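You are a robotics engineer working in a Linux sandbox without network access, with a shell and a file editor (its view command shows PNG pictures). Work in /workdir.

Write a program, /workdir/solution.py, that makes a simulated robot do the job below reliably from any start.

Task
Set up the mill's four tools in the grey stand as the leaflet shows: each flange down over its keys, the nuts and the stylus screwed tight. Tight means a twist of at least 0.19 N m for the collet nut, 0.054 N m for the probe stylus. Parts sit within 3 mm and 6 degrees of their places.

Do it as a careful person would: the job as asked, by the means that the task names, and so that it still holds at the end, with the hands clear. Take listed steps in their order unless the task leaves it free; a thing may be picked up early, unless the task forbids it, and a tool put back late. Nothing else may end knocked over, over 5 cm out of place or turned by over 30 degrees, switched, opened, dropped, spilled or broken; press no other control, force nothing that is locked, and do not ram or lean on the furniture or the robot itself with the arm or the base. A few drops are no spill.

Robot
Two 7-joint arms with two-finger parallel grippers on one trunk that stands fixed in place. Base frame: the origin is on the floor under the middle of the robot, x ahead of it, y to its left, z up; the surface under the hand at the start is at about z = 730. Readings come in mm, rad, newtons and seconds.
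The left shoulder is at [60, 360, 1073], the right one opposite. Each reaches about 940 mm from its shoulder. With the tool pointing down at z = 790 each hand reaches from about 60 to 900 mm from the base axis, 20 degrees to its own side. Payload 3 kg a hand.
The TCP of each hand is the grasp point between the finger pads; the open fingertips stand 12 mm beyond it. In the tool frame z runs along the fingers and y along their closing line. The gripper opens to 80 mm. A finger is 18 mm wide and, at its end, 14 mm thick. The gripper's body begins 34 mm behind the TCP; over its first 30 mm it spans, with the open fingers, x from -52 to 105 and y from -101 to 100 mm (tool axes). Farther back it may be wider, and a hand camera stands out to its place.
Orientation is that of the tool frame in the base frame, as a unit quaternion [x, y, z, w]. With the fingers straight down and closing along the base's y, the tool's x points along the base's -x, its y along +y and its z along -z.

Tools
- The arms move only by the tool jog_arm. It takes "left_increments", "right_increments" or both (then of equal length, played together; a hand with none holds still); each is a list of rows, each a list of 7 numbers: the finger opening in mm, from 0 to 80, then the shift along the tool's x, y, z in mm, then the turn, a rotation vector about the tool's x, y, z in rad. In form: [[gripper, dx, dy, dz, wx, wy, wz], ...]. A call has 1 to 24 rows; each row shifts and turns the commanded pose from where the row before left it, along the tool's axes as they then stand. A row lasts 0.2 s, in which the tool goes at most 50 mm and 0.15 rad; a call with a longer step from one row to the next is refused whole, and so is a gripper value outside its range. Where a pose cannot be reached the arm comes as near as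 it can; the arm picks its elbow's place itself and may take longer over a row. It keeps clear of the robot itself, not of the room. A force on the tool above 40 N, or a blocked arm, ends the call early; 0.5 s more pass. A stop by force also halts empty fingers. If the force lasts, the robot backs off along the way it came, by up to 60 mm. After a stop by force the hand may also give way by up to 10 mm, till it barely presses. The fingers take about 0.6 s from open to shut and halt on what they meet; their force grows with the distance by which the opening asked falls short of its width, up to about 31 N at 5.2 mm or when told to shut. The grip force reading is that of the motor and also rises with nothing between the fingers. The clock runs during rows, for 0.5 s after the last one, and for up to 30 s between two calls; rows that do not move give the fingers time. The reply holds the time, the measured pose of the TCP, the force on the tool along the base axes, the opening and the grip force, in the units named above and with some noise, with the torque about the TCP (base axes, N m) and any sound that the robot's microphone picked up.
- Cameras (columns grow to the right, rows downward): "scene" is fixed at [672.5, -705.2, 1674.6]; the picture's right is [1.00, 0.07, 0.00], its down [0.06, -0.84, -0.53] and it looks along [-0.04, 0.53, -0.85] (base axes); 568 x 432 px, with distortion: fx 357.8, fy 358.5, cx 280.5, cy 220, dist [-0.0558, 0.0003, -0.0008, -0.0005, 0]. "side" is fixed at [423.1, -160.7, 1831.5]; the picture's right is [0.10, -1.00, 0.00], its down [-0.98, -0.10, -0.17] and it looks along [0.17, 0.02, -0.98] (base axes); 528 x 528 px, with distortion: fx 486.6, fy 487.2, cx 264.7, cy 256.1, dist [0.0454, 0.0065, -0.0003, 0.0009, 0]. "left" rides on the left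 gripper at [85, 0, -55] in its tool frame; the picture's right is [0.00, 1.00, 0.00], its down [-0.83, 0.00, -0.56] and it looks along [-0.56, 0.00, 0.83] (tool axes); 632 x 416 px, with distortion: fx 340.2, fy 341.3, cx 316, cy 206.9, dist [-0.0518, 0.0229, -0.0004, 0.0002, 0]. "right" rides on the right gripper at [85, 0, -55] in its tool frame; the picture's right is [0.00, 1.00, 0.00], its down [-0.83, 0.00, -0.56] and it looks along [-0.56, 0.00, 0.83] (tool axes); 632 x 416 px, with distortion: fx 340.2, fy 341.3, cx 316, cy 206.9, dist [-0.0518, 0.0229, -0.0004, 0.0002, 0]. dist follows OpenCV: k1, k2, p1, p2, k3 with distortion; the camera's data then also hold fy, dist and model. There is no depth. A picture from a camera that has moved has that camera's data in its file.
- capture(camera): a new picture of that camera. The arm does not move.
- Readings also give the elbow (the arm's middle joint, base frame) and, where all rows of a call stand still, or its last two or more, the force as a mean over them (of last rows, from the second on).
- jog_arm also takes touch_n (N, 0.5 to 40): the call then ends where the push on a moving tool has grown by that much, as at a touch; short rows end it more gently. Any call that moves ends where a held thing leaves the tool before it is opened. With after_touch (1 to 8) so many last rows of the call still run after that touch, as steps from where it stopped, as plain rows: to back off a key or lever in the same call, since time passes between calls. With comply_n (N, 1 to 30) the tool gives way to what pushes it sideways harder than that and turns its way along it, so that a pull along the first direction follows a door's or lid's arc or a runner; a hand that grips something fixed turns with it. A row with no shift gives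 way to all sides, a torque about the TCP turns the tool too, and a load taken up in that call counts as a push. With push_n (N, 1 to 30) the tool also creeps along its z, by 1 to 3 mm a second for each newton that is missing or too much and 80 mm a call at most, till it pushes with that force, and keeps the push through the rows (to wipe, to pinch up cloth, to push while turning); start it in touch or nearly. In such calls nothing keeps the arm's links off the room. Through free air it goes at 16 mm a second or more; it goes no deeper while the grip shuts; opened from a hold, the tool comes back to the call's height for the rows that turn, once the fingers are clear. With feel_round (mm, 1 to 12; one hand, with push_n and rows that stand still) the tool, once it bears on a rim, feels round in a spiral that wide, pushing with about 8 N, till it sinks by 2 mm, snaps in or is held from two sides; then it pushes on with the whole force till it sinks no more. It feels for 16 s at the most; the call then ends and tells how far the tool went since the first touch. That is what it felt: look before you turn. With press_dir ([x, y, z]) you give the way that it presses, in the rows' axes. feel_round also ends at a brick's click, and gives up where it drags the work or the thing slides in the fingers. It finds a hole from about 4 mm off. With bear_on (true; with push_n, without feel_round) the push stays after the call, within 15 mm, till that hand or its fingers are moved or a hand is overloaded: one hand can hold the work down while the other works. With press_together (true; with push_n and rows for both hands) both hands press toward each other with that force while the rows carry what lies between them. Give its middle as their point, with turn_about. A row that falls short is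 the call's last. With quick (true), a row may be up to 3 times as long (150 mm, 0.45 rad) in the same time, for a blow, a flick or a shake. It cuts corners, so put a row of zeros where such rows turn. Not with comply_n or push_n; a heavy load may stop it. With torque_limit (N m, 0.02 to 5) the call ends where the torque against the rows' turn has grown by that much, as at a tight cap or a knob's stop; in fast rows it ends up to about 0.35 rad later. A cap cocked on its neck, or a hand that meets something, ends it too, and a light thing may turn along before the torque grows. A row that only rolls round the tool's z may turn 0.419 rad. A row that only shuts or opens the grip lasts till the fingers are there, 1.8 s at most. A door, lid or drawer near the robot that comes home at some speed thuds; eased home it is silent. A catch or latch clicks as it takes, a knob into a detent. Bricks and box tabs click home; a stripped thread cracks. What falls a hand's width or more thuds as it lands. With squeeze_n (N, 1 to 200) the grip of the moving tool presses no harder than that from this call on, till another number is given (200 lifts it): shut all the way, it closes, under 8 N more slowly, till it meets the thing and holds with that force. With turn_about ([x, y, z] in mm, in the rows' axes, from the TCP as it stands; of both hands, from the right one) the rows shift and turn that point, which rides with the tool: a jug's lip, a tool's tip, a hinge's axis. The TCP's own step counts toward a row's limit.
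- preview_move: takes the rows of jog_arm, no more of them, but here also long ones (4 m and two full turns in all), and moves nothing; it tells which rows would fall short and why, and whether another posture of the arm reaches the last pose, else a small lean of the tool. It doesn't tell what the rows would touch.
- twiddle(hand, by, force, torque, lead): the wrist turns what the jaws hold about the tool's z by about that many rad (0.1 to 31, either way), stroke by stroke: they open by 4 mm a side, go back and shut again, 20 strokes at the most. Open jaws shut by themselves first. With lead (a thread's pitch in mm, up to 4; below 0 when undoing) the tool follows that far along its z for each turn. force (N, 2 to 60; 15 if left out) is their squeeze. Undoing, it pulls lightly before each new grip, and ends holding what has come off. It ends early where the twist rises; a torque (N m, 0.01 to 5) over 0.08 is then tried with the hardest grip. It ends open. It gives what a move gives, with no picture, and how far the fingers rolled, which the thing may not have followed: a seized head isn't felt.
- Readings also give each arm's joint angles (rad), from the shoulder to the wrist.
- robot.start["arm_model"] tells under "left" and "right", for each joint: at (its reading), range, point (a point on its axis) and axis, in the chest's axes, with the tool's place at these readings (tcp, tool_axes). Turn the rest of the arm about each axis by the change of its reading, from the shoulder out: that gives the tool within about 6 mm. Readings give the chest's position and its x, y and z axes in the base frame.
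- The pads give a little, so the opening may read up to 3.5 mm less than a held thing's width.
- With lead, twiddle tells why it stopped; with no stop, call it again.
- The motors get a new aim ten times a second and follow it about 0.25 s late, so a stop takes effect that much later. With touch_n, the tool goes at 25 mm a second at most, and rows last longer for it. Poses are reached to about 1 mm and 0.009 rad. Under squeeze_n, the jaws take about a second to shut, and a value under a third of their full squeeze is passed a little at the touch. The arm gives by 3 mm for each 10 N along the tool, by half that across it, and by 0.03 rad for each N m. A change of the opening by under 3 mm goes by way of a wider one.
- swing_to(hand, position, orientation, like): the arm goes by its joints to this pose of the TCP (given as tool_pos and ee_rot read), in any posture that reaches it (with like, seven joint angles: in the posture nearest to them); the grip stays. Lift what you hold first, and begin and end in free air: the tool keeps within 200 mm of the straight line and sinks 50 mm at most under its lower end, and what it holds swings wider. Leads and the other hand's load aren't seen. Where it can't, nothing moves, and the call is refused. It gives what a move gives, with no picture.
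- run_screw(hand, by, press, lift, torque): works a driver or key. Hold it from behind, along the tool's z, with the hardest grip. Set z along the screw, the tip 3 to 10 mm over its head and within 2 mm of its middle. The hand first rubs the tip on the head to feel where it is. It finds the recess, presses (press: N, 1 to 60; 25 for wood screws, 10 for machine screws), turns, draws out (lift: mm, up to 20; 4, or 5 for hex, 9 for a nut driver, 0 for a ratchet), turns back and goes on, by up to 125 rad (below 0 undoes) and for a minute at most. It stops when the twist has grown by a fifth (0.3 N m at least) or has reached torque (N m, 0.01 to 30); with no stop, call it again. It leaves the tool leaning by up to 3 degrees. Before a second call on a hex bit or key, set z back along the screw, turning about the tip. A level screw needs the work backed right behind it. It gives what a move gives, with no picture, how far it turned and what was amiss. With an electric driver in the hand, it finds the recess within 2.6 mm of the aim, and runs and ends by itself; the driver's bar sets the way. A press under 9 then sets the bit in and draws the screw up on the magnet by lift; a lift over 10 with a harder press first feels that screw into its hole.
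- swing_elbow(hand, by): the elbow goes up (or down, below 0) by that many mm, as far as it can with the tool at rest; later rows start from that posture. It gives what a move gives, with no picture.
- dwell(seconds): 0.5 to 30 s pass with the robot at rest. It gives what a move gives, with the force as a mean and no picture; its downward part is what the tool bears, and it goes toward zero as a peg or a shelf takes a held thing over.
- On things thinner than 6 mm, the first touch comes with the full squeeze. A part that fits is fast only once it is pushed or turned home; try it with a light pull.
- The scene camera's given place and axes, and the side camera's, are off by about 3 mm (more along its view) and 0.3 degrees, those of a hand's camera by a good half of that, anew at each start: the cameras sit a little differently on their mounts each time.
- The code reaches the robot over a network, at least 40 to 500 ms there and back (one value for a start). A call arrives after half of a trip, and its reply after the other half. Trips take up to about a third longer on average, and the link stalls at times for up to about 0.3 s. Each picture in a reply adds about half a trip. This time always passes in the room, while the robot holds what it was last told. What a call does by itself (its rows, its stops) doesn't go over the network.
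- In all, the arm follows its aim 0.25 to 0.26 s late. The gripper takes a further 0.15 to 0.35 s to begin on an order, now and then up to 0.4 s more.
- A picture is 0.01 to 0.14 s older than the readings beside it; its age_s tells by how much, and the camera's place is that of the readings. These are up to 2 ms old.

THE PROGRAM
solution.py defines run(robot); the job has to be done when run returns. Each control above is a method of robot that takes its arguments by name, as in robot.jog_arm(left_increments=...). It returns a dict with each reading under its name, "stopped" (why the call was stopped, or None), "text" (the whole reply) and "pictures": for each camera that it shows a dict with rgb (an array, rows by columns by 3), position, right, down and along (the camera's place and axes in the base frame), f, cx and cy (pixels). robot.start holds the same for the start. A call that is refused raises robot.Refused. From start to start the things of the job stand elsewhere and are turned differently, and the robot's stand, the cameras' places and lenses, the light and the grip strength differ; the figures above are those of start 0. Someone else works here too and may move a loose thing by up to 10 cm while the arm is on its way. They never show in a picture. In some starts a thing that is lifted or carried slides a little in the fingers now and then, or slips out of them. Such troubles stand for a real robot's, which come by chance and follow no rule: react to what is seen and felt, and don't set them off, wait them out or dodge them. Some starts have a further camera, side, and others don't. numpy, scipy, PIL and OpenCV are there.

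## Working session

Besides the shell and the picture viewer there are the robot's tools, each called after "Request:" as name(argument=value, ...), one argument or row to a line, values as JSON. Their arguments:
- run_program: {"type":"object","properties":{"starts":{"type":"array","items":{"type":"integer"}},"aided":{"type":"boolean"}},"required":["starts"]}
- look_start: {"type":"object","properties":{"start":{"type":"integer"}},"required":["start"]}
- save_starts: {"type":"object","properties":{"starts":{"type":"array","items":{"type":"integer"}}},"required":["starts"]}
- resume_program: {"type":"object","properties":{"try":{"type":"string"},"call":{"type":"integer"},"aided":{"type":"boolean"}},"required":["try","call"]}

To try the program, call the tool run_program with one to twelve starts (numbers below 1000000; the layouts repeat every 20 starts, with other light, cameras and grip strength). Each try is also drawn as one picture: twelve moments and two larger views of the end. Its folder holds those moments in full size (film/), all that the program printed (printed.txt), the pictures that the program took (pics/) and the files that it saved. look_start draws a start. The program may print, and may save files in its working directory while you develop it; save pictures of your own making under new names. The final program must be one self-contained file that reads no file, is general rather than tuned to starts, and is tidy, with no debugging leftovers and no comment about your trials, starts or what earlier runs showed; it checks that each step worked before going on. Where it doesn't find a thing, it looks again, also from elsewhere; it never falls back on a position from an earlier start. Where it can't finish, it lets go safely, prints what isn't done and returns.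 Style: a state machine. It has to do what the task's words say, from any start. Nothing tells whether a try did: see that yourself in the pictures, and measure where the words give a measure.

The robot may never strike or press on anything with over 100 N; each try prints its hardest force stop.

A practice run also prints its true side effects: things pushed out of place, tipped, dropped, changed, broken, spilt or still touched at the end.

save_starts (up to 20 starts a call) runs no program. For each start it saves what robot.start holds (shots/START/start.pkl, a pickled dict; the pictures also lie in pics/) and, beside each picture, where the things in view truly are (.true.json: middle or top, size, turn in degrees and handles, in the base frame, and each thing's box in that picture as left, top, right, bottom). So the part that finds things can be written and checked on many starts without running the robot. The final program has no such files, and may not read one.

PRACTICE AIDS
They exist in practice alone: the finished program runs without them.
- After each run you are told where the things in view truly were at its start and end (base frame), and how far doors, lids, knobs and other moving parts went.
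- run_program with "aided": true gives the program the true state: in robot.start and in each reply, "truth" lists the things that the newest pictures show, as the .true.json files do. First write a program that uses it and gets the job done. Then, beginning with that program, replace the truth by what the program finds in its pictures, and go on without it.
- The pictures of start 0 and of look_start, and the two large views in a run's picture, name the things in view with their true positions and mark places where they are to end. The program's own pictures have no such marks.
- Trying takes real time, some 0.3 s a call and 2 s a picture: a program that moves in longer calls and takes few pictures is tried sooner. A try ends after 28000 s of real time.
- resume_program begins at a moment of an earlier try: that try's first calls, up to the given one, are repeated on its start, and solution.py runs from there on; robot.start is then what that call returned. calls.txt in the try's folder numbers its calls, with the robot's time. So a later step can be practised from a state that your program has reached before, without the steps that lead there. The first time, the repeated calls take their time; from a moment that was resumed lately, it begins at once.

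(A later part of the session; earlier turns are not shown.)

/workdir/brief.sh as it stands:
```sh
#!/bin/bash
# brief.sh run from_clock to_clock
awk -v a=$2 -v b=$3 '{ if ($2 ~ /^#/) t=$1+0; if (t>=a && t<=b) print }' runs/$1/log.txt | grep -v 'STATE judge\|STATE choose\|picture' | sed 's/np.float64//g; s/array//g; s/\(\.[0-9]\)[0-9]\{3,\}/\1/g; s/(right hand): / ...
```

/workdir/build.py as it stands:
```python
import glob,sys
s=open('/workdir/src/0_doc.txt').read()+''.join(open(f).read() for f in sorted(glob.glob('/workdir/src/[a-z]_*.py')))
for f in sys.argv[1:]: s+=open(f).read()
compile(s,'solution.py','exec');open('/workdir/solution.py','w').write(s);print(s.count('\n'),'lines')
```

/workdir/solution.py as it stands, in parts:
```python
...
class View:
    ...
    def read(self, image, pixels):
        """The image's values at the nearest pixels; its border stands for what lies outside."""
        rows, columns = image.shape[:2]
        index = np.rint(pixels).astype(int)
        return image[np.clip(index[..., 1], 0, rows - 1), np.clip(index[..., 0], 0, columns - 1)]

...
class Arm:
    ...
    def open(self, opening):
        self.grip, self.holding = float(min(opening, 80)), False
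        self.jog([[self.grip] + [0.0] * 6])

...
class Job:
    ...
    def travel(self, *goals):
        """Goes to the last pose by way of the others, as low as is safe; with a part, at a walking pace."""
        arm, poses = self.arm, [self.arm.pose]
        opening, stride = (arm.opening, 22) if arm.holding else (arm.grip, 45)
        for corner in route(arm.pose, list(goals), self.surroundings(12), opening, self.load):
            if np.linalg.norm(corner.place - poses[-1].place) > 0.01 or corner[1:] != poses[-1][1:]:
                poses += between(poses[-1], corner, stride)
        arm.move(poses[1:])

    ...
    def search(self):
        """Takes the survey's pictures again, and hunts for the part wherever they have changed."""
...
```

Request:
run_program(
  starts=[88,89,90,91,92,93,94,95,96,97,98,99],
)

```text
start 88: the program ran to its end; ended at 1241 s after 662 calls; force stops 0; side effects: none; picture: runs/032_start88/film.png
truly, at the start (base frame, mm): collet chuck middle [559.0, 173.0, 808.0], turned -65.0 degrees; large collet middle [547.0, -512.0, 763.0], turned -90.0 degrees; end mill middle [667.0, -446.0, 771.0], turned -90.0 degrees; collet chuck middle [559.0, 91.0, 808.0], turned -125.0 degrees; medium collet middle [547.0, -570.0, 763.0], turned -90.0 degrees; chamfer mill middle [667.0, -490.0, 769.0], turned -90.0 degrees; collet chuck middle [641.0, 91.0, 808.0], turned -30.0 degrees; small collet middle [547.0, -454.0, 763.0], turned -90.0 degrees; twist drill middle [667.0, -534.0, 774.0], turned -90.0 degrees; touch probe middle [641.0, 173.0, 818.0], turned -75.0 degrees; collet nut middle [610.0, -445.0, 766.0], turned -90.0 degrees; collet nut middle [602.0, -513.0, 766.0], turned -89.0 degrees; collet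 nut middle [614.0, -575.0, 766.0], turned -80.0 degrees; probe stylus middle [667.0, -578.0, 771.0], turned -90.0 degrees; setting block middle [730.0, 418.0, 748.0], turned 0.0 degrees; toe strap middle [581.0, 433.0, 737.0], turned 3.0 degrees
truly, at the end (base frame, mm): collet chuck middle [670.0, -231.0, 808.0], turned -91.0 degrees; large collet middle [670.0, -67.0, 878.0], turned -113.0 degrees; end mill middle [670.0, -67.0, 897.0], turned -123.0 degrees; collet chuck middle [670.0, -148.0, 808.0], turned -90.0 degrees; medium collet middle [670.0, -148.0, 878.0], turned -102.0 degrees; chamfer mill middle [670.0, -148.0, 895.0], turned -117.0 degrees; collet chuck middle [670.0, -67.0, 808.0], turned -91.0 degrees; small collet middle [670.0, -231.0, 878.0], turned -117.0 degrees; twist drill middle [670.0, -231.0, 900.0], turned -114.0 degrees; touch probe middle [670.0, -313.0, 818.0], turned -91.0 degrees; collet nut middle [670.0, -67.0, 884.0], turned -69.0 degrees; collet nut middle [670.0, -148.0, 885.0], turned 5.0 degrees; collet nut middle [670.0, -231.0, 884.0], turned -97.0 degrees; probe stylus middle [670.0, -313.0, 919.0], turned -90.0 degrees; toe strap middle [581.0, 505.0, 737.0], turned -2.0 degrees; toe strap middle [581.0, 433.0, 737.0], turned 3.0 degrees
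Trouble in carry (nut): it slipped out of the fingers
clock 1240.5 calls 662 pictures 77

start 89: the program ran to its end; ended at 1200 s after 669 calls; force stops 0; side effects: none; picture: runs/032_start89/film.png
truly, at the start (base frame, mm): collet chuck middle [559.0, 173.0, 808.0], turned -65.0 degrees; large collet middle [547.0, -512.0, 763.0], turned -90.0 degrees; end mill middle [667.0, -446.0, 771.0], turned -90.0 degrees; collet chuck middle [559.0, 91.0, 808.0], turned -125.0 degrees; medium collet middle [547.0, -570.0, 763.0], turned -90.0 degrees; chamfer mill middle [667.0, -490.0, 769.0], turned -90.0 degrees; collet chuck middle [641.0, 91.0, 808.0], turned -30.0 degrees; small collet middle [547.0, -454.0, 763.0], turned -90.0 degrees; twist drill middle [667.0, -534.0, 774.0], turned -90.0 degrees; touch probe middle [641.0, 173.0, 818.0], turned -75.0 degrees; collet nut middle [613.0, -444.0, 766.0], turned -88.0 degrees; collet nut middle [619.0, -511.0, 766.0], turned -93.0 degrees; collet nut middle [608.0, -579.0, 766.0], turned -92.0 degrees; probe stylus middle [667.0, -578.0, 771.0], turned -90.0 degrees; toe strap middle [581.0, 433.0, 737.0], turned 3.0 degrees; setting block middle [730.0, 418.0, 748.0], turned 0.0 degrees
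truly, at the end (base frame, mm): collet chuck middle [670.0, -231.0, 808.0], turned -91.0 degrees; large collet middle [670.0, -67.0, 878.0], turned -111.0 degrees; end mill middle [670.0, -67.0, 897.0], turned -121.0 degrees; collet chuck middle [670.0, -149.0, 808.0], turned -90.0 degrees; medium collet middle [670.0, -149.0, 878.0], turned -105.0 degrees; chamfer mill middle [670.0, -149.0, 895.0], turned -111.0 degrees; collet chuck middle [670.0, -67.0, 808.0], turned -91.0 degrees; small collet middle [670.0, -232.0, 878.0], turned -114.0 degrees; twist drill middle [670.0, -231.0, 900.0], turned -115.0 degrees; touch probe middle [670.0, -313.0, 818.0], turned -91.0 degrees; collet nut middle [670.0, -67.0, 885.0], turned -61.0 degrees; collet nut middle [670.0, -149.0, 884.0], turned 26.0 degrees; collet nut middle [670.0, -231.0, 884.0], turned -117.0 degrees; probe stylus middle [670.0, -313.0, 919.0], turned -103.0 degrees; toe strap middle [581.0, 505.0, 737.0], turned -2.0 degrees; toe strap middle [581.0, 433.0, 737.0], turned 3.0 degrees
clock 1199.8 calls 669 pictures 77

start 90: the program ran to its end; ended at 1275 s after 726 calls; force stops 0; side effects: none; picture: runs/032_start90/film.png
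truly, at the start (base frame, mm): collet chuck middle [559.0, 173.0, 808.0], turned -65.0 degrees; large collet middle [547.0, -512.0, 763.0], turned -90.0 degrees; end mill middle [667.0, -446.0, 771.0], turned -90.0 degrees; collet chuck middle [559.0, 91.0, 808.0], turned -125.0 degrees; medium collet middle [547.0, -570.0, 763.0], turned -90.0 degrees; chamfer mill middle [667.0, -490.0, 769.0], turned -90.0 degrees; collet chuck middle [641.0, 91.0, 808.0], turned -30.0 degrees; small collet middle [547.0, -454.0, 763.0], turned -90.0 degrees; twist drill middle [667.0, -534.0, 774.0], turned -90.0 degrees; touch probe middle [641.0, 173.0, 818.0], turned -75.0 degrees; collet nut middle [601.0, -452.0, 766.0], turned -89.0 degrees; collet nut middle [612.0, -516.0, 766.0], turned -85.0 degrees; collet nut middle [603.0, -586.0, 766.0], turned -89.0 degrees; probe stylus middle [667.0, -578.0, 771.0], turned -90.0 degrees; toe strap middle [581.0, 433.0, 737.0], turned 3.0 degrees; setting block middle [730.0, 418.0, 748.0], turned 0.0 degrees
truly, at the end (base frame, mm): collet chuck middle [670.0, -231.0, 808.0], turned -91.0 degrees; large collet middle [670.0, -68.0, 878.0], turned 155.0 degrees; end mill middle [670.0, -68.0, 897.0], turned -122.0 degrees; collet chuck middle [670.0, -148.0, 808.0], turned -90.0 degrees; medium collet middle [670.0, -148.0, 878.0], turned -98.0 degrees; chamfer mill middle [670.0, -148.0, 895.0], turned -111.0 degrees; collet chuck middle [670.0, -67.0, 808.0], turned -91.0 degrees; small collet middle [670.0, -231.0, 878.0], turned 39.0 degrees; twist drill middle [670.0, -231.0, 900.0], turned -115.0 degrees; touch probe middle [670.0, -313.0, 818.0], turned -91.0 degrees; collet nut middle [670.0, -67.0, 885.0], turned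 -82.0 degrees; collet nut middle [670.0, -148.0, 885.0], turned 18.0 degrees; collet nut middle [670.0, -231.0, 885.0], turned -123.0 degrees; probe stylus middle [670.0, -313.0, 919.0], turned -89.0 degrees; leaflet middle [964.0, -183.0, 863.0], turned -94.0 degrees; toe strap middle [581.0, 505.0, 737.0], turned -2.0 degrees
Trouble in carry (red collet): it slipped out of the fingers
Trouble in carry (nut): it slipped out of the fingers
clock 1274.9 calls 726 pictures 91

start 91: the program ran to its end; ended at 1248 s after 655 calls; force stops 0; side effects: none; picture: runs/032_start91/film.png
truly, at the start (base frame, mm): collet chuck middle [559.0, 173.0, 808.0], turned -65.0 degrees; large collet middle [547.0, -512.0, 763.0], turned -90.0 degrees; end mill middle [667.0, -446.0, 771.0], turned -90.0 degrees; collet chuck middle [559.0, 91.0, 808.0], turned -125.0 degrees; medium collet middle [547.0, -570.0, 763.0], turned -90.0 degrees; chamfer mill middle [667.0, -490.0, 769.0], turned -90.0 degrees; collet chuck middle [641.0, 91.0, 808.0], turned -30.0 degrees; small collet middle [547.0, -454.0, 763.0], turned -90.0 degrees; twist drill middle [667.0, -534.0, 774.0], turned -90.0 degrees; touch probe middle [641.0, 173.0, 818.0], turned -75.0 degrees; collet nut middle [606.0, -453.0, 766.0], turned -87.0 degrees; collet nut middle [607.0, -512.0, 766.0], turned -90.0 degrees; collet nut middle [597.0, -579.0, 766.0], turned -93.0 degrees; probe stylus middle [667.0, -578.0, 771.0], turned -90.0 degrees; setting block middle [730.0, 418.0, 748.0], turned 0.0 degrees; toe strap middle [581.0, 433.0, 737.0], turned 3.0 degrees
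truly, at the end (base frame, mm): collet chuck middle [670.0, -230.0, 808.0], turned -91.0 degrees; large collet middle [670.0, -66.0, 878.0], turned -112.0 degrees; end mill middle [670.0, -67.0, 897.0], turned -121.0 degrees; collet chuck middle [670.0, -148.0, 808.0], turned -90.0 degrees; medium collet middle [670.0, -148.0, 878.0], turned -108.0 degrees; chamfer mill middle [670.0, -148.0, 895.0], turned -138.0 degrees; collet chuck middle [670.0, -66.0, 808.0], turned -91.0 degrees; small collet middle [670.0, -230.0, 878.0], turned -118.0 degrees; twist drill middle [670.0, -230.0, 900.0], turned -111.0 degrees; touch probe middle [670.0, -313.0, 818.0], turned -91.0 degrees; collet nut middle [670.0, -66.0, 885.0], turned -81.0 degrees; collet nut middle [670.0, -148.0, 885.0], turned 33.0 degrees; collet nut middle [670.0, -230.0, 884.0], turned -138.0 degrees; probe stylus middle [670.0, -313.0, 919.0], turned -91.0 degrees; toe strap middle [581.0, 505.0, 737.0], turned -2.0 degrees; toe strap middle [581.0, 433.0, 737.0], turned 3.0 degrees
clock 1247.5 calls 655 pictures 71

start 92: the program ran to its end; ended at 1123 s after 650 calls; force stops 0; side effects: none; picture: runs/032_start92/film.png
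truly, at the start (base frame, mm): collet chuck middle [559.0, 173.0, 808.0], turned -65.0 degrees; large collet middle [547.0, -512.0, 763.0], turned -90.0 degrees; end mill middle [667.0, -446.0, 771.0], turned -90.0 degrees; collet chuck middle [559.0, 91.0, 808.0], turned -125.0 degrees; medium collet middle [547.0, -570.0, 763.0], turned -90.0 degrees; chamfer mill middle [667.0, -490.0, 769.0], turned -90.0 degrees; collet chuck middle [641.0, 91.0, 808.0], turned -30.0 degrees; small collet middle [547.0, -454.0, 763.0], turned -90.0 degrees; twist drill middle [667.0, -534.0, 774.0], turned -90.0 degrees; touch probe middle [641.0, 173.0, 818.0], turned -75.0 degrees; collet nut middle [610.0, -449.0, 766.0], turned -87.0 degrees; collet nut middle [602.0, -511.0, 766.0], turned -92.0 degrees; collet nut middle [602.0, -573.0, 766.0], turned -87.0 degrees; probe stylus middle [667.0, -578.0, 771.0], turned -90.0 degrees; setting block middle [730.0, 418.0, 748.0], turned 0.0 degrees; toe strap middle [581.0, 433.0, 737.0], turned 3.0 degrees
truly, at the end (base frame, mm): collet chuck middle [670.0, -230.0, 808.0], turned -91.0 degrees; large collet middle [670.0, -66.0, 878.0], turned -110.0 degrees; end mill middle [670.0, -66.0, 897.0], turned -122.0 degrees; collet chuck middle [670.0, -148.0, 808.0], turned -91.0 degrees; medium collet middle [670.0, -148.0, 878.0], turned -108.0 degrees; chamfer mill middle [670.0, -148.0, 895.0], turned -117.0 degrees; collet chuck middle [670.0, -66.0, 808.0], turned -91.0 degrees; small collet middle [670.0, -230.0, 878.0], turned -117.0 degrees; twist drill middle [670.0, -230.0, 900.0], turned -114.0 degrees; touch probe middle [670.0, -313.0, 818.0], turned -91.0 degrees; collet nut middle [670.0, -66.0, 885.0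], turned -72.0 degrees; collet nut middle [670.0, -148.0, 884.0], turned 5.0 degrees; collet nut middle [670.0, -230.0, 885.0], turned -106.0 degrees; probe stylus middle [670.0, -313.0, 919.0], turned -91.0 degrees; leaflet middle [972.0, -208.0, 863.0], turned -82.0 degrees; toe strap middle [581.0, 505.0, 737.0], turned -2.0 degrees
clock 1123.0 calls 650 pictures 68

start 93: the program ran to its end; ended at 1375 s after 688 calls; force stops 0; side effects: none; picture: runs/032_start93/film.png
truly, at the start (base frame, mm): collet chuck middle [559.0, 173.0, 808.0], turned -65.0 degrees; large collet middle [547.0, -512.0, 763.0], turned -90.0 degrees; end mill middle [667.0, -446.0, 771.0], turned -90.0 degrees; collet chuck middle [559.0, 91.0, 808.0], turned -125.0 degrees; medium collet middle [547.0, -570.0, 763.0], turned -90.0 degrees; chamfer mill middle [667.0, -490.0, 769.0], turned -90.0 degrees; collet chuck middle [641.0, 91.0, 808.0], turned -30.0 degrees; small collet middle [547.0, -454.0, 763.0], turned -90.0 degrees; twist drill middle [667.0, -534.0, 774.0], turned -90.0 degrees; touch probe middle [641.0, 173.0, 818.0], turned -75.0 degrees; collet nut middle [607.0, -448.0, 766.0], turned -90.0 degrees; collet nut middle [600.0, -506.0, 766.0], turned -87.0 degrees; collet nut middle [605.0, -570.0, 766.0], turned -87.0 degrees; probe stylus middle [667.0, -578.0, 771.0], turned -90.0 degrees; toe strap middle [581.0, 433.0, 737.0], turned 3.0 degrees; setting block middle [730.0, 418.0, 748.0], turned 0.0 degrees
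truly, at the end (base frame, mm): collet chuck middle [670.0, -231.0, 808.0], turned -91.0 degrees; large collet middle [670.0, -67.0, 878.0], turned -120.0 degrees; end mill middle [670.0, -67.0, 897.0], turned -130.0 degrees; collet chuck middle [670.0, -148.0, 808.0], turned -90.0 degrees; medium collet middle [670.0, -148.0, 878.0], turned -104.0 degrees; chamfer mill middle [670.0, -148.0, 895.0], turned -118.0 degrees; collet chuck middle [670.0, -67.0, 808.0], turned -91.0 degrees; small collet middle [670.0, -231.0, 878.0], turned -115.0 degrees; twist drill middle [670.0, -231.0, 900.0], turned -110.0 degrees; touch probe middle [670.0, -313.0, 818.0], turned -91.0 degrees; collet nut middle [670.0, -67.0, 885.0], turned -84.0 degrees; collet nut middle [670.0, -148.0, 885.0], turned 13.0 degrees; collet nut middle [670.0, -231.0, 884.0], turned -107.0 degrees; probe stylus middle [670.0, -313.0, 919.0], turned -179.0 degrees; leaflet middle [932.0, -189.0, 863.0], turned -84.0 degrees; toe strap middle [581.0, 505.0, 737.0], turned -2.0 degrees
Trouble in carry (stylus): it slipped out of the fingers
clock 1374.5 calls 688 pictures 79

start 94: the program ran to its end; ended at 1158 s after 671 calls; force stops 0; side effects: none; picture: runs/032_start94/film.png
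truly, at the start (base frame, mm): collet chuck middle [559.0, 173.0, 808.0], turned -65.0 degrees; large collet middle [547.0, -512.0, 763.0], turned -90.0 degrees; end mill middle [667.0, -446.0, 771.0], turned -90.0 degrees; collet chuck middle [559.0, 91.0, 808.0], turned -125.0 degrees; medium collet middle [547.0, -570.0, 763.0], turned -90.0 degrees; chamfer mill middle [667.0, -490.0, 769.0], turned -90.0 degrees; collet chuck middle [641.0, 91.0, 808.0], turned -30.0 degrees; small collet middle [547.0, -454.0, 763.0], turned -90.0 degrees; twist drill middle [667.0, -534.0, 774.0], turned -90.0 degrees; touch probe middle [641.0, 173.0, 818.0], turned -75.0 degrees; collet nut middle [614.0, -446.0, 766.0], turned -78.0 degrees; collet nut middle [613.0, -509.0, 766.0], turned -87.0 degrees; collet nut middle [598.0, -583.0, 766.0], turned -88.0 degrees; probe stylus middle [667.0, -578.0, 771.0], turned -90.0 degrees; toe strap middle [581.0, 433.0, 737.0], turned 3.0 degrees; setting block middle [730.0, 418.0, 748.0], turned 0.0 degrees
truly, at the end (base frame, mm): collet chuck middle [670.0, -231.0, 808.0], turned -91.0 degrees; large collet middle [670.0, -67.0, 878.0], turned -107.0 degrees; end mill middle [670.0, -67.0, 897.0], turned -120.0 degrees; collet chuck middle [670.0, -148.0, 808.0], turned -91.0 degrees; medium collet middle [670.0, -148.0, 878.0], turned -104.0 degrees; chamfer mill middle [670.0, -148.0, 895.0], turned -118.0 degrees; collet chuck middle [670.0, -67.0, 808.0], turned -91.0 degrees; small collet middle [670.0, -231.0, 878.0], turned -115.0 degrees; twist drill middle [670.0, -231.0, 900.0], turned -114.0 degrees; touch probe middle [670.0, -313.0, 818.0], turned -91.0 degrees; collet nut middle [670.0, -67.0, 885.0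], turned -52.0 degrees; collet nut middle [670.0, -148.0, 885.0], turned 37.0 degrees; collet nut middle [670.0, -231.0, 884.0], turned -121.0 degrees; probe stylus middle [670.0, -313.0, 919.0], turned -90.0 degrees; leaflet middle [944.0, -212.0, 863.0], turned -80.0 degrees; toe strap middle [581.0, 505.0, 737.0], turned -2.0 degrees
Trouble in grasp (nut): the fingers did not close on it
clock 1157.7 calls 671 pictures 79

start 95: the program ran to its end; ended at 1210 s after 657 calls; force stops 0; side effects: none; picture: runs/032_start95/film.png
truly, at the start (base frame, mm): collet chuck middle [559.0, 173.0, 808.0], turned -65.0 degrees; large collet middle [547.0, -512.0, 763.0], turned -90.0 degrees; end mill middle [667.0, -446.0, 771.0], turned -90.0 degrees; collet chuck middle [559.0, 91.0, 808.0], turned -125.0 degrees; medium collet middle [547.0, -570.0, 763.0], turned -90.0 degrees; chamfer mill middle [667.0, -490.0, 769.0], turned -90.0 degrees; collet chuck middle [641.0, 91.0, 808.0], turned -30.0 degrees; small collet middle [547.0, -454.0, 763.0], turned -90.0 degrees; twist drill middle [667.0, -534.0, 774.0], turned -90.0 degrees; touch probe middle [641.0, 173.0, 818.0], turned -75.0 degrees; collet nut middle [611.0, -439.0, 766.0], turned -86.0 degrees; collet nut middle [621.0, -515.0, 766.0], turned -95.0 degrees; collet nut middle [601.0, -576.0, 766.0], turned -96.0 degrees; probe stylus middle [667.0, -578.0, 771.0], turned -90.0 degrees; toe strap middle [581.0, 433.0, 737.0], turned 3.0 degrees; setting block middle [730.0, 418.0, 748.0], turned 0.0 degrees
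truly, at the end (base frame, mm): collet chuck middle [670.0, -230.0, 808.0], turned -91.0 degrees; large collet middle [670.0, -67.0, 878.0], turned -108.0 degrees; end mill middle [670.0, -67.0, 897.0], turned -124.0 degrees; collet chuck middle [670.0, -150.0, 808.0], turned -90.0 degrees; medium collet middle [670.0, -150.0, 878.0], turned -107.0 degrees; chamfer mill middle [670.0, -150.0, 895.0], turned -114.0 degrees; collet chuck middle [670.0, -68.0, 808.0], turned -91.0 degrees; small collet middle [670.0, -230.0, 878.0], turned -116.0 degrees; twist drill middle [670.0, -230.0, 900.0], turned -114.0 degrees; touch probe middle [670.0, -313.0, 818.0], turned -91.0 degrees; collet nut middle [670.0, -68.0, 884.0], turned -65.0 degrees; collet nut middle [670.0, -150.0, 885.0], turned 26.0 degrees; collet nut middle [670.0, -230.0, 885.0], turned -122.0 degrees; probe stylus middle [670.0, -313.0, 919.0], turned -90.0 degrees; toe strap middle [581.0, 505.0, 737.0], turned -2.0 degrees; toe strap middle [581.0, 433.0, 737.0], turned 3.0 degrees
clock 1210.1 calls 657 pictures 69

start 96: the program ran to its end; ended at 1284 s after 648 calls; force stops 0; side effects: none; picture: runs/032_start96/film.png
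truly, at the start (base frame, mm): collet chuck middle [559.0, 173.0, 808.0], turned -65.0 degrees; large collet middle [547.0, -512.0, 763.0], turned -90.0 degrees; end mill middle [667.0, -446.0, 771.0], turned -90.0 degrees; collet chuck middle [559.0, 91.0, 808.0], turned -125.0 degrees; medium collet middle [547.0, -570.0, 763.0], turned -90.0 degrees; chamfer mill middle [667.0, -490.0, 769.0], turned -90.0 degrees; collet chuck middle [641.0, 91.0, 808.0], turned -30.0 degrees; small collet middle [547.0, -454.0, 763.0], turned -90.0 degrees; twist drill middle [667.0, -534.0, 774.0], turned -90.0 degrees; touch probe middle [641.0, 173.0, 818.0], turned -75.0 degrees; collet nut middle [607.0, -448.0, 766.0], turned -90.0 degrees; collet nut middle [607.0, -512.0, 766.0], turned -90.0 degrees; collet nut middle [602.0, -584.0, 766.0], turned -88.0 degrees; probe stylus middle [667.0, -578.0, 771.0], turned -90.0 degrees; toe strap middle [581.0, 433.0, 737.0], turned 3.0 degrees; setting block middle [730.0, 418.0, 748.0], turned 0.0 degrees
truly, at the end (base frame, mm): collet chuck middle [670.0, -230.0, 808.0], turned -91.0 degrees; large collet middle [670.0, -67.0, 878.0], turned -107.0 degrees; end mill middle [670.0, -67.0, 897.0], turned -121.0 degrees; collet chuck middle [670.0, -149.0, 808.0], turned -91.0 degrees; medium collet middle [670.0, -150.0, 878.0], turned -108.0 degrees; chamfer mill middle [670.0, -150.0, 895.0], turned -116.0 degrees; collet chuck middle [670.0, -67.0, 808.0], turned -91.0 degrees; small collet middle [670.0, -230.0, 878.0], turned -117.0 degrees; twist drill middle [670.0, -230.0, 900.0], turned -115.0 degrees; touch probe middle [670.0, -312.0, 818.0], turned -91.0 degrees; collet nut middle [670.0, -67.0, 885.0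], turned -80.0 degrees; collet nut middle [670.0, -149.0, 884.0], turned 31.0 degrees; collet nut middle [670.0, -230.0, 885.0], turned -115.0 degrees; probe stylus middle [670.0, -312.0, 919.0], turned -91.0 degrees; toe strap middle [581.0, 505.0, 737.0], turned -2.0 degrees; toe strap middle [581.0, 433.0, 737.0], turned 3.0 degrees
clock 1283.8 calls 648 pictures 69

start 97: the program ran to its end; ended at 1218 s after 661 calls; force stops 0; side effects: none; picture: runs/032_start97/film.png
truly, at the start (base frame, mm): collet chuck middle [559.0, 173.0, 808.0], turned -65.0 degrees; large collet middle [547.0, -512.0, 763.0], turned -90.0 degrees; end mill middle [667.0, -446.0, 771.0], turned -90.0 degrees; collet chuck middle [559.0, 91.0, 808.0], turned -125.0 degrees; medium collet middle [547.0, -570.0, 763.0], turned -90.0 degrees; chamfer mill middle [667.0, -490.0, 769.0], turned -90.0 degrees; collet chuck middle [641.0, 91.0, 808.0], turned -30.0 degrees; small collet middle [547.0, -454.0, 763.0], turned -90.0 degrees; twist drill middle [667.0, -534.0, 774.0], turned -90.0 degrees; touch probe middle [641.0, 173.0, 818.0], turned -75.0 degrees; collet nut middle [605.0, -454.0, 766.0], turned -88.0 degrees; collet nut middle [612.0, -512.0, 766.0], turned -90.0 degrees; collet nut middle [614.0, -580.0, 766.0], turned -102.0 degrees; probe stylus middle [667.0, -578.0, 771.0], turned -90.0 degrees; setting block middle [730.0, 418.0, 748.0], turned 0.0 degrees; toe strap middle [581.0, 433.0, 737.0], turned 3.0 degrees
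truly, at the end (base frame, mm): collet chuck middle [670.0, -231.0, 808.0], turned -91.0 degrees; large collet middle [670.0, -67.0, 878.0], turned -117.0 degrees; collet chuck middle [670.0, -148.0, 808.0], turned -91.0 degrees; medium collet middle [670.0, -148.0, 878.0], turned -103.0 degrees; chamfer mill middle [670.0, -148.0, 895.0], turned -118.0 degrees; collet chuck middle [670.0, -67.0, 808.0], turned -91.0 degrees; small collet middle [670.0, -231.0, 878.0], turned -114.0 degrees; twist drill middle [670.0, -231.0, 900.0], turned -114.0 degrees; touch probe middle [670.0, -313.0, 818.0], turned -91.0 degrees; collet nut middle [670.0, -67.0, 885.0], turned -89.0 degrees; collet nut middle [670.0, -148.0, 885.0], turned 21.0 degrees; collet nut middle [670.0, -231.0, 885.0], turned 143.0 degrees; probe stylus middle [670.0, -313.0, 919.0], turned -90.0 degrees; leaflet middle [887.0, -77.0, 863.0], turned -110.0 degrees; toe strap middle [581.0, 505.0, 737.0], turned -2.0 degrees; toe strap middle [581.0, 433.0, 737.0], turned 3.0 degrees
clock 1217.9 calls 661 pictures 67

start 98: the program ran to its end; ended at 1121 s after 630 calls; force stops 0; side effects: none; picture: runs/032_start98/film.png
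truly, at the start (base frame, mm): collet chuck middle [559.0, 173.0, 808.0], turned -65.0 degrees; large collet middle [547.0, -512.0, 763.0], turned -90.0 degrees; end mill middle [667.0, -446.0, 771.0], turned -90.0 degrees; collet chuck middle [559.0, 91.0, 808.0], turned -125.0 degrees; medium collet middle [547.0, -570.0, 763.0], turned -90.0 degrees; chamfer mill middle [667.0, -490.0, 769.0], turned -90.0 degrees; collet chuck middle [641.0, 91.0, 808.0], turned -30.0 degrees; small collet middle [547.0, -454.0, 763.0], turned -90.0 degrees; twist drill middle [667.0, -534.0, 774.0], turned -90.0 degrees; touch probe middle [641.0, 173.0, 818.0], turned -75.0 degrees; collet nut middle [597.0, -440.0, 766.0], turned -92.0 degrees; collet nut middle [618.0, -499.0, 766.0], turned -86.0 degrees; collet nut middle [610.0, -573.0, 766.0], turned -82.0 degrees; probe stylus middle [667.0, -578.0, 771.0], turned -90.0 degrees; setting block middle [730.0, 418.0, 748.0], turned 0.0 degrees; toe strap middle [581.0, 433.0, 737.0], turned 3.0 degrees
truly, at the end (base frame, mm): collet chuck middle [670.0, -231.0, 808.0], turned -91.0 degrees; large collet middle [670.0, -67.0, 878.0], turned -113.0 degrees; end mill middle [670.0, -67.0, 897.0], turned -122.0 degrees; collet chuck middle [670.0, -149.0, 808.0], turned -91.0 degrees; medium collet middle [670.0, -150.0, 878.0], turned -114.0 degrees; chamfer mill middle [670.0, -150.0, 895.0], turned -125.0 degrees; collet chuck middle [670.0, -67.0, 808.0], turned -91.0 degrees; small collet middle [670.0, -231.0, 878.0], turned -116.0 degrees; twist drill middle [670.0, -231.0, 900.0], turned -113.0 degrees; touch probe middle [670.0, -313.0, 818.0], turned -90.0 degrees; collet nut middle [670.0, -67.0, 885.0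], turned -107.0 degrees; collet nut middle [670.0, -149.0, 885.0], turned 37.0 degrees; collet nut middle [670.0, -231.0, 884.0], turned 176.0 degrees; probe stylus middle [670.0, -313.0, 919.0], turned -87.0 degrees; toe strap middle [581.0, 505.0, 737.0], turned -2.0 degrees; toe strap middle [581.0, 433.0, 737.0], turned 3.0 degrees
clock 1121.2 calls 630 pictures 68

start 99: the program ran to its end; ended at 1464 s after 807 calls; force stops 0; side effects: none; picture: runs/032_start99/film.png
truly, at the start (base frame, mm): collet chuck middle [559.0, 173.0, 808.0], turned -65.0 degrees; large collet middle [547.0, -512.0, 763.0], turned -90.0 degrees; end mill middle [667.0, -446.0, 771.0], turned -90.0 degrees; collet chuck middle [559.0, 91.0, 808.0], turned -125.0 degrees; medium collet middle [547.0, -570.0, 763.0], turned -90.0 degrees; chamfer mill middle [667.0, -490.0, 769.0], turned -90.0 degrees; collet chuck middle [641.0, 91.0, 808.0], turned -30.0 degrees; small collet middle [547.0, -454.0, 763.0], turned -90.0 degrees; twist drill middle [667.0, -534.0, 774.0], turned -90.0 degrees; touch probe middle [641.0, 173.0, 818.0], turned -75.0 degrees; collet nut middle [611.0, -450.0, 766.0], turned -94.0 degrees; collet nut middle [622.0, -517.0, 766.0], turned -85.0 degrees; collet nut middle [598.0, -583.0, 766.0], turned -93.0 degrees; probe stylus middle [667.0, -578.0, 771.0], turned -90.0 degrees; setting block middle [730.0, 418.0, 748.0], turned 0.0 degrees; toe strap middle [581.0, 433.0, 737.0], turned 3.0 degrees
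truly, at the end (base frame, mm): collet chuck middle [670.0, -232.0, 808.0], turned -91.0 degrees; large collet middle [670.0, -67.0, 878.0], turned -102.0 degrees; end mill middle [670.0, -68.0, 897.0], turned -163.0 degrees; collet chuck middle [670.0, -149.0, 808.0], turned -91.0 degrees; medium collet middle [670.0, -149.0, 878.0], turned -104.0 degrees; chamfer mill middle [670.0, -149.0, 895.0], turned -118.0 degrees; collet chuck middle [670.0, -67.0, 808.0], turned -91.0 degrees; small collet middle [670.0, -232.0, 878.0], turned -112.0 degrees; twist drill middle [670.0, -232.0, 900.0], turned -115.0 degrees; touch probe middle [670.0, -314.0, 818.0], turned -91.0 degrees; collet nut middle [670.0, -67.0, 884.0], turned -101.0 degrees; collet nut middle [670.0, -149.0, 885.0], turned 40.0 degrees; collet nut middle [670.0, -232.0, 884.0], turned -13.0 degrees; probe stylus middle [670.0, -314.0, 919.0], turned 170.0 degrees; toe strap middle [581.0, 505.0, 737.0], turned -2.0 degrees; toe strap middle [581.0, 433.0, 737.0], turned 3.0 degrees
Trouble in carry (nut): it slipped out of the fingers
Trouble in carry (stylus): it slipped out of the fingers
clock 1463.8 calls 807 pictures 113
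```

```bash
cd /workdir && python story.py 032_ | cut -c1-420; ls runs/032_start97/film; ./brief.sh 032_start97 380 640 200 | grep "SEEN\|STATE"| head -30
```

```text
== runs/032_start88 clock 1238.0
  793.5 ('nut', 2) !!it slipped out of the fingers@816.9 search [583,-577,766](no truth) G(24,-35) screw [670,-230,885](no truth)
== runs/032_start89 clock 1197.5
  490.9 ('nut', 0) [543,-469,766](no truth) G(20,0) screw [670,-67,885](no truth)
== runs/032_start90 clock 1272.7
  240.5 ('red collet', 0) !!it slipped out of the fingers@255.7 search [558,-482,766] t89 b58(no truth) lay(-2,0) [500,-311,742] t82 b-132(no truth) G(44,30) held p-51.7 [670,-68,877](no truth)
  700.1 ('nut', 1) !!it slipped out of the fingers@716.5 search [581,-515,766](no truth) G(20,0) screw [670,-148,885](no truth)
== runs/032_start91 clock 1244.7
== runs/032_start92 clock 1120.8
== runs/032_start93 clock 1371.5
  1159.8 ('stylus', 3) !!it slipped out of the fingers@1180.2 miss search [562,-311,737] t90 b172(no truth) G(172,-50) screw [670,-314,919](no truth)
== runs/032_start94 clock 1155.5
  470.4 ('nut', 0) !!the fingers did not close on it@475.6 miss search [554,-474,766](no truth) G(20,0) screw [670,-67,885](no truth)
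== runs/032_start95 clock 1207.5
== runs/032_start96 clock 1280.8
== runs/032_start97 clock 1215.2
== runs/032_start98 clock 1118.8
== runs/032_start99 clock 1461.6
  367.9 ('end mill', 0) held p0.0 rim7 miss search [752,11,738] t91 b35(no truth) lay(5,0) [524,-233,738] t90 b145(no truth) G(145,-50) [670,-67,897](no truth)
  635.1 ('nut', 0) [569,-491,766](no truth) G(20,0) screw [670,-68,885](no truth)
  954.0 ('nut', 2) !!it slipped out of the fingers@974.0 search [571,-384,751] t91 b-79(no truth) G(-79,-45) screw [670,-232,885](no truth)
  1273.5 ('stylus', 3) !!it slipped out of the fingers@1290.9 search [541,-322,737] t90 b-164(no truth) G(188,-45) held p45.4 screw [670,-313,919](no truth)
00_0s.png
01_54s.png
02_95s.png
03_137s.png
04_198s.png
05_283s.png
06_437s.png
07_604s.png
08_787s.png
09_922s.png
10_1080s.png
11_1218s.png
 SEEN judge 0.63 centre [ 667.1 -445.6 771.2] foot z 734.2 tilt 0.0 bearing 0 slot None 
 384.6 #213 STATE grasp ('end mill', 0) att 1
 394.4 #219 STATE lift ('end mill', 0) att 1
 396.3 #220 STATE carry ('end mill', 0) att 1
 406.3 #223 STATE insert ('end mill', 0) att 1
 416.9 #231 STATE locate ('end mill', 0) att 1
 SEEN judge 0.51 centre [670.2 -66.7 897.3] foot z 860.3 tilt 0.0 bearing 0 slot None 
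 421.7 #235 STATE locate ('chamfer mill', 1) att 0
 SEEN judge 0.77 centre [ 667.1 -490. 769.2] foot z 734.2 tilt 0.0 bearing 0 slot None 
 428.4 #239 STATE grasp ('chamfer mill', 1) att 1
 437.5 #245 STATE lift ('chamfer mill', 1) att 1
 439.4 #246 STATE carry ('chamfer mill', 1) att 1
 450.6 #249 STATE insert ('chamfer mill', 1) att 1
 461.1 #257 STATE locate ('chamfer mill', 1) att 1
 SEEN judge 0.42 centre [ 670.1 -149. 894.5] foot z 859.5 tilt 0.0 bearing 0 slot None 
 466.1 #261 STATE locate ('drill', 2) att 0
 SEEN judge 0.58 centre [ 667.2 -534. 774.2] foot z 734.2 tilt 0.0 bearing 0 slot None 
 473.5 #265 STATE grasp ('drill', 2) att 1
 487.4 #271 STATE lift ('drill', 2) att 1
 489.4 #272 STATE carry ('drill', 2) att 1
 499.8 #275 STATE insert ('drill', 2) att 1
 510.5 #283 STATE locate ('drill', 2) att 1
 SEEN judge 0.56 centre [ 670.2 -231. 900.7] foot z 860.7 tilt 0.0 bearing 0 slot None 
 515.4 #287 STATE locate ('nut', 0) att 0
 SEEN judge 0.58 centre [ 605.2 -453.3 766.2] foot z 754.0 tilt 0.0 bearing 0 slot None 
 521.4 #291 STATE grasp ('nut', 0) att 1
 531.3 #297 STATE lift ('nut', 0) att 1
 532.4 #298 STATE carry ('nut', 0) att 1
 542.5 #301 STATE insert ('nut', 0) att 1
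 554.7 #308 STATE screw ('nut', 0) att 1
```

View /workdir/runs/032_start97/film.png

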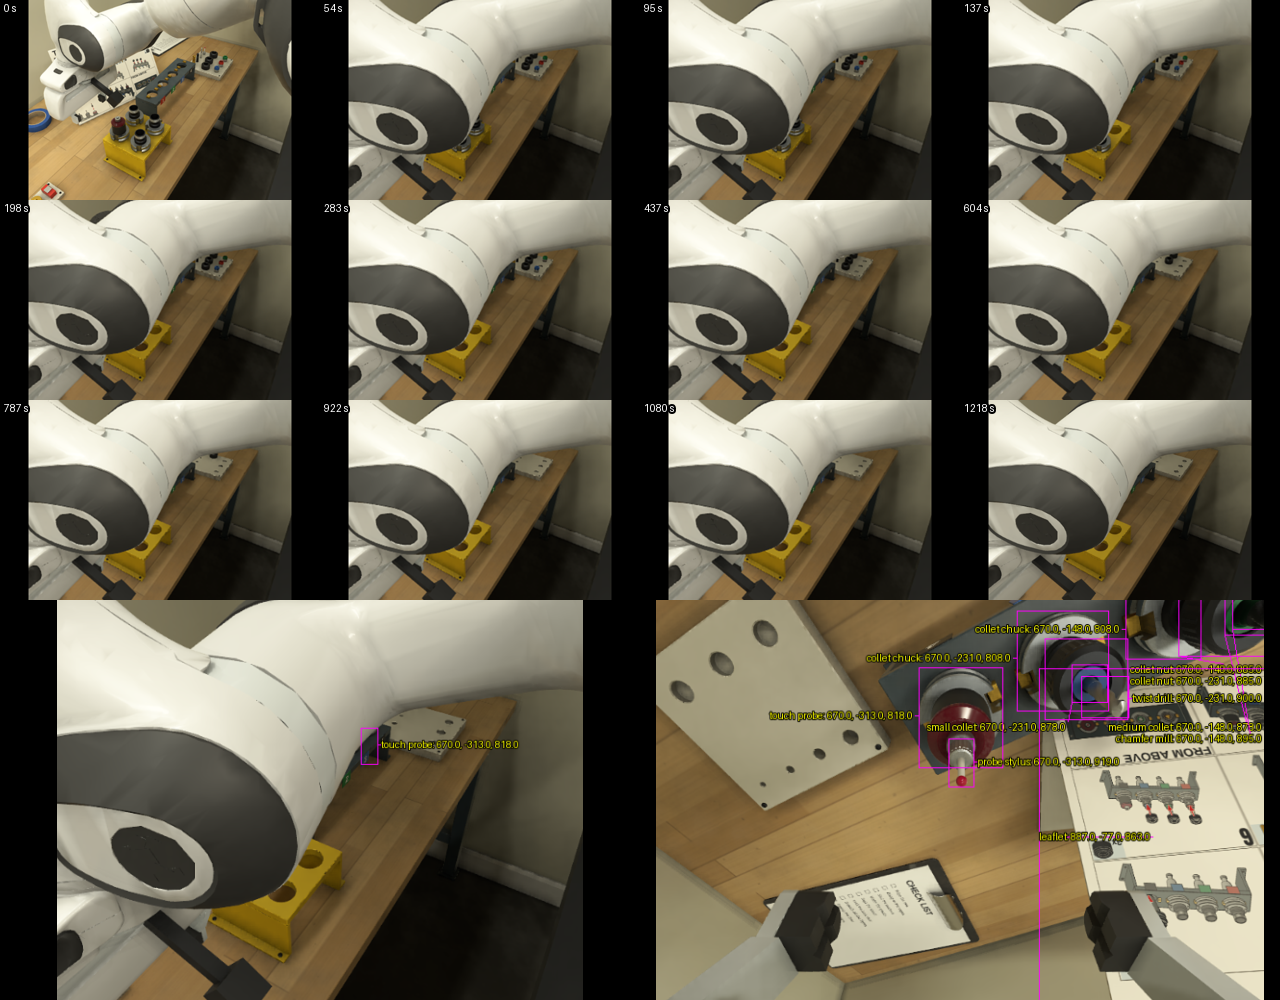

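```bash
cd /workdir && python - <<'E'
import glob,cv2,numpy as np
f=sorted(glob.glob('runs/032_start97/pics/*_right.png'))
print(len(f),[x.split('/')[-1] for x in f[-12:]])
ims=[cv2.imread(x) for x in (f[-10],f[-9],f[-6],f[-5],f[-2],f[-1])]
cv2.imwrite('v/end97.png',np.vstack([np.hstack(ims[k:k+2]) for k in (0,2,4)]))
E
```

```text
68 ['397_right.png', '399_right.png', '487_right.png', '489_right.png', '491_right.png', '493_right.png', '627_right.png', '629_right.png', '631_right.png', '634_right.png', '714_right.png', '716_right.png']
```

View /workdir/v/end97.png

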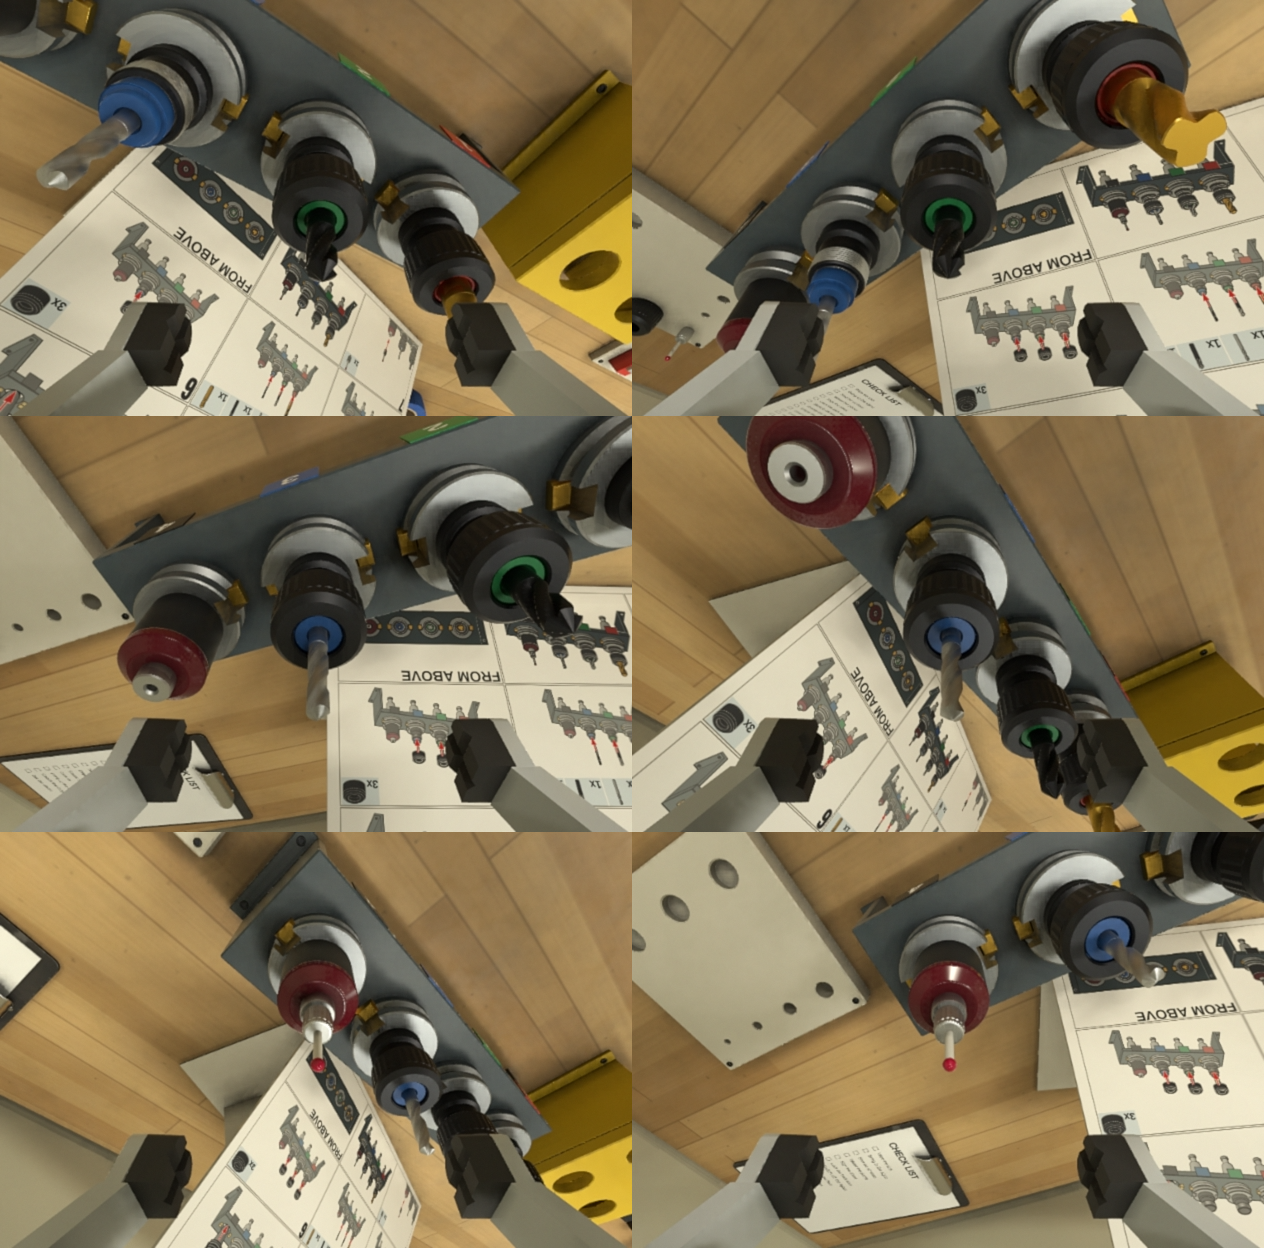

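```bash
cd /workdir && cat > t_twist.py <<'E'
"""t_twist.py run : the highest mean twist held at rest in each screwing (from the debug log)"""
import glob,re,sys,numpy as np
for d in sorted(glob.glob('runs/'+sys.argv[1]+'*'),key=lambda x:int(x.split('start')[1])):
    res={};cur=None;prev=None
    for l in open(d+'/log.txt'):
        m=re.search(r"STATE (\w+) \('(.*)', (\d)\) att",l)
        if m: cur=(m.group(2),m.group(3)) if m.group(1)=='screw' else None;prev=None;continue
        if cur and "'seconds'" in l:
            t=float(re.search(r'Tz (\S+)',l).group(1))
            if prev is not None: res[cur]=max(res.get(cur,0),(t+prev)/2);prev=None
            else: prev=t
    print(d[5:],' '.join('%s%s %.3f'%(k[0],k[1],v) for k,v in sorted(res.items())))
E
python t_twist.py 032_; python build.py; python - <<'E'
import ast,collections,re
s=open('/workdir/solution.py').read();t=ast.parse(s)
words=collections.Counter(re.findall(r'[A-Za-z_]\w*',re.sub(r'""".*?"""|#.*','',s,flags=0)))
defs=[n.name for n in ast.walk(t) if isinstance(n,(ast.FunctionDef,ast.ClassDef))]
defs+=[x.id for n in ast.walk(t) if isinstance(n,ast.Assign) for g in n.targets for x in ast.walk(g) if isinstance(x,ast.Name)]
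defs+=[x.attr for n in ast.walk(t) if isinstance(n,ast.Assign) for g in n.targets for x in ast.walk(g) if isinstance(x,ast.Attribute)]
print('once only:',sorted({d for d in defs if words[d]<2}))
for f in ast.walk(t):
    if isinstance(f,ast.FunctionDef):
        used={x.id for x in ast.walk(f) if isinstance(x,ast.Name) and isinstance(x.ctx,ast.Load)}
        st={x.id for x in ast.walk(f) if isinstance(x,ast.Name) and isinstance(x.ctx,ast.Store)}|{a.arg for a in f.args.args}
        if st-used-{'_','self'}: print('unused in',f.name,st-used-{'_','self'})
print([ (i+1,l.strip()) for i,l in enumerate(s.split('\n')) if 'Dropped' in l or 'open(' in l and 'arm.open' not in l])
print([l.strip() for l in s.split('\n') if re.search(r'\b(trial|start \d|earlier run|debug|truth|aided)\b',l)])
E
```

```text
032_start88 nut0 0.750 nut1 0.300 nut2 0.695 stylus3 0.140
032_start89 nut0 0.330 nut1 0.395 nut2 0.330 stylus3 0.090
032_start90 nut0 0.280 nut1 0.560 nut2 0.330 stylus3 0.105
032_start91 nut0 0.350 nut1 0.290 nut2 0.530 stylus3 0.080
032_start92 nut0 0.295 nut1 0.720 nut2 0.320 stylus3 0.115
032_start93 nut0 0.310 nut1 0.330 nut2 0.515 stylus3 0.100
032_start94 nut0 0.290 nut1 0.300 nut2 0.425 stylus3 0.080
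032_start95 nut0 0.685 nut1 0.290 nut2 0.320 stylus3 0.130
032_start96 nut0 0.265 nut1 0.500 nut2 0.305 stylus3 0.120
032_start97 nut0 0.275 nut1 0.315 nut2 0.315 stylus3 0.100
032_start98 nut0 0.300 nut1 0.320 nut2 0.720 stylus3 0.100
032_start99 nut0 0.310 nut1 0.300 nut2 0.325 stylus3 0.105
2121 lines
once only: []
unused in rough_grips {'margin'}
unused in lowest {'load'}
[(1102, 'class Dropped(Trouble):'), (1202, 'raise Dropped("it slipped out of the fingers")'), (1245, 'def open(self, opening):')]
[]
```

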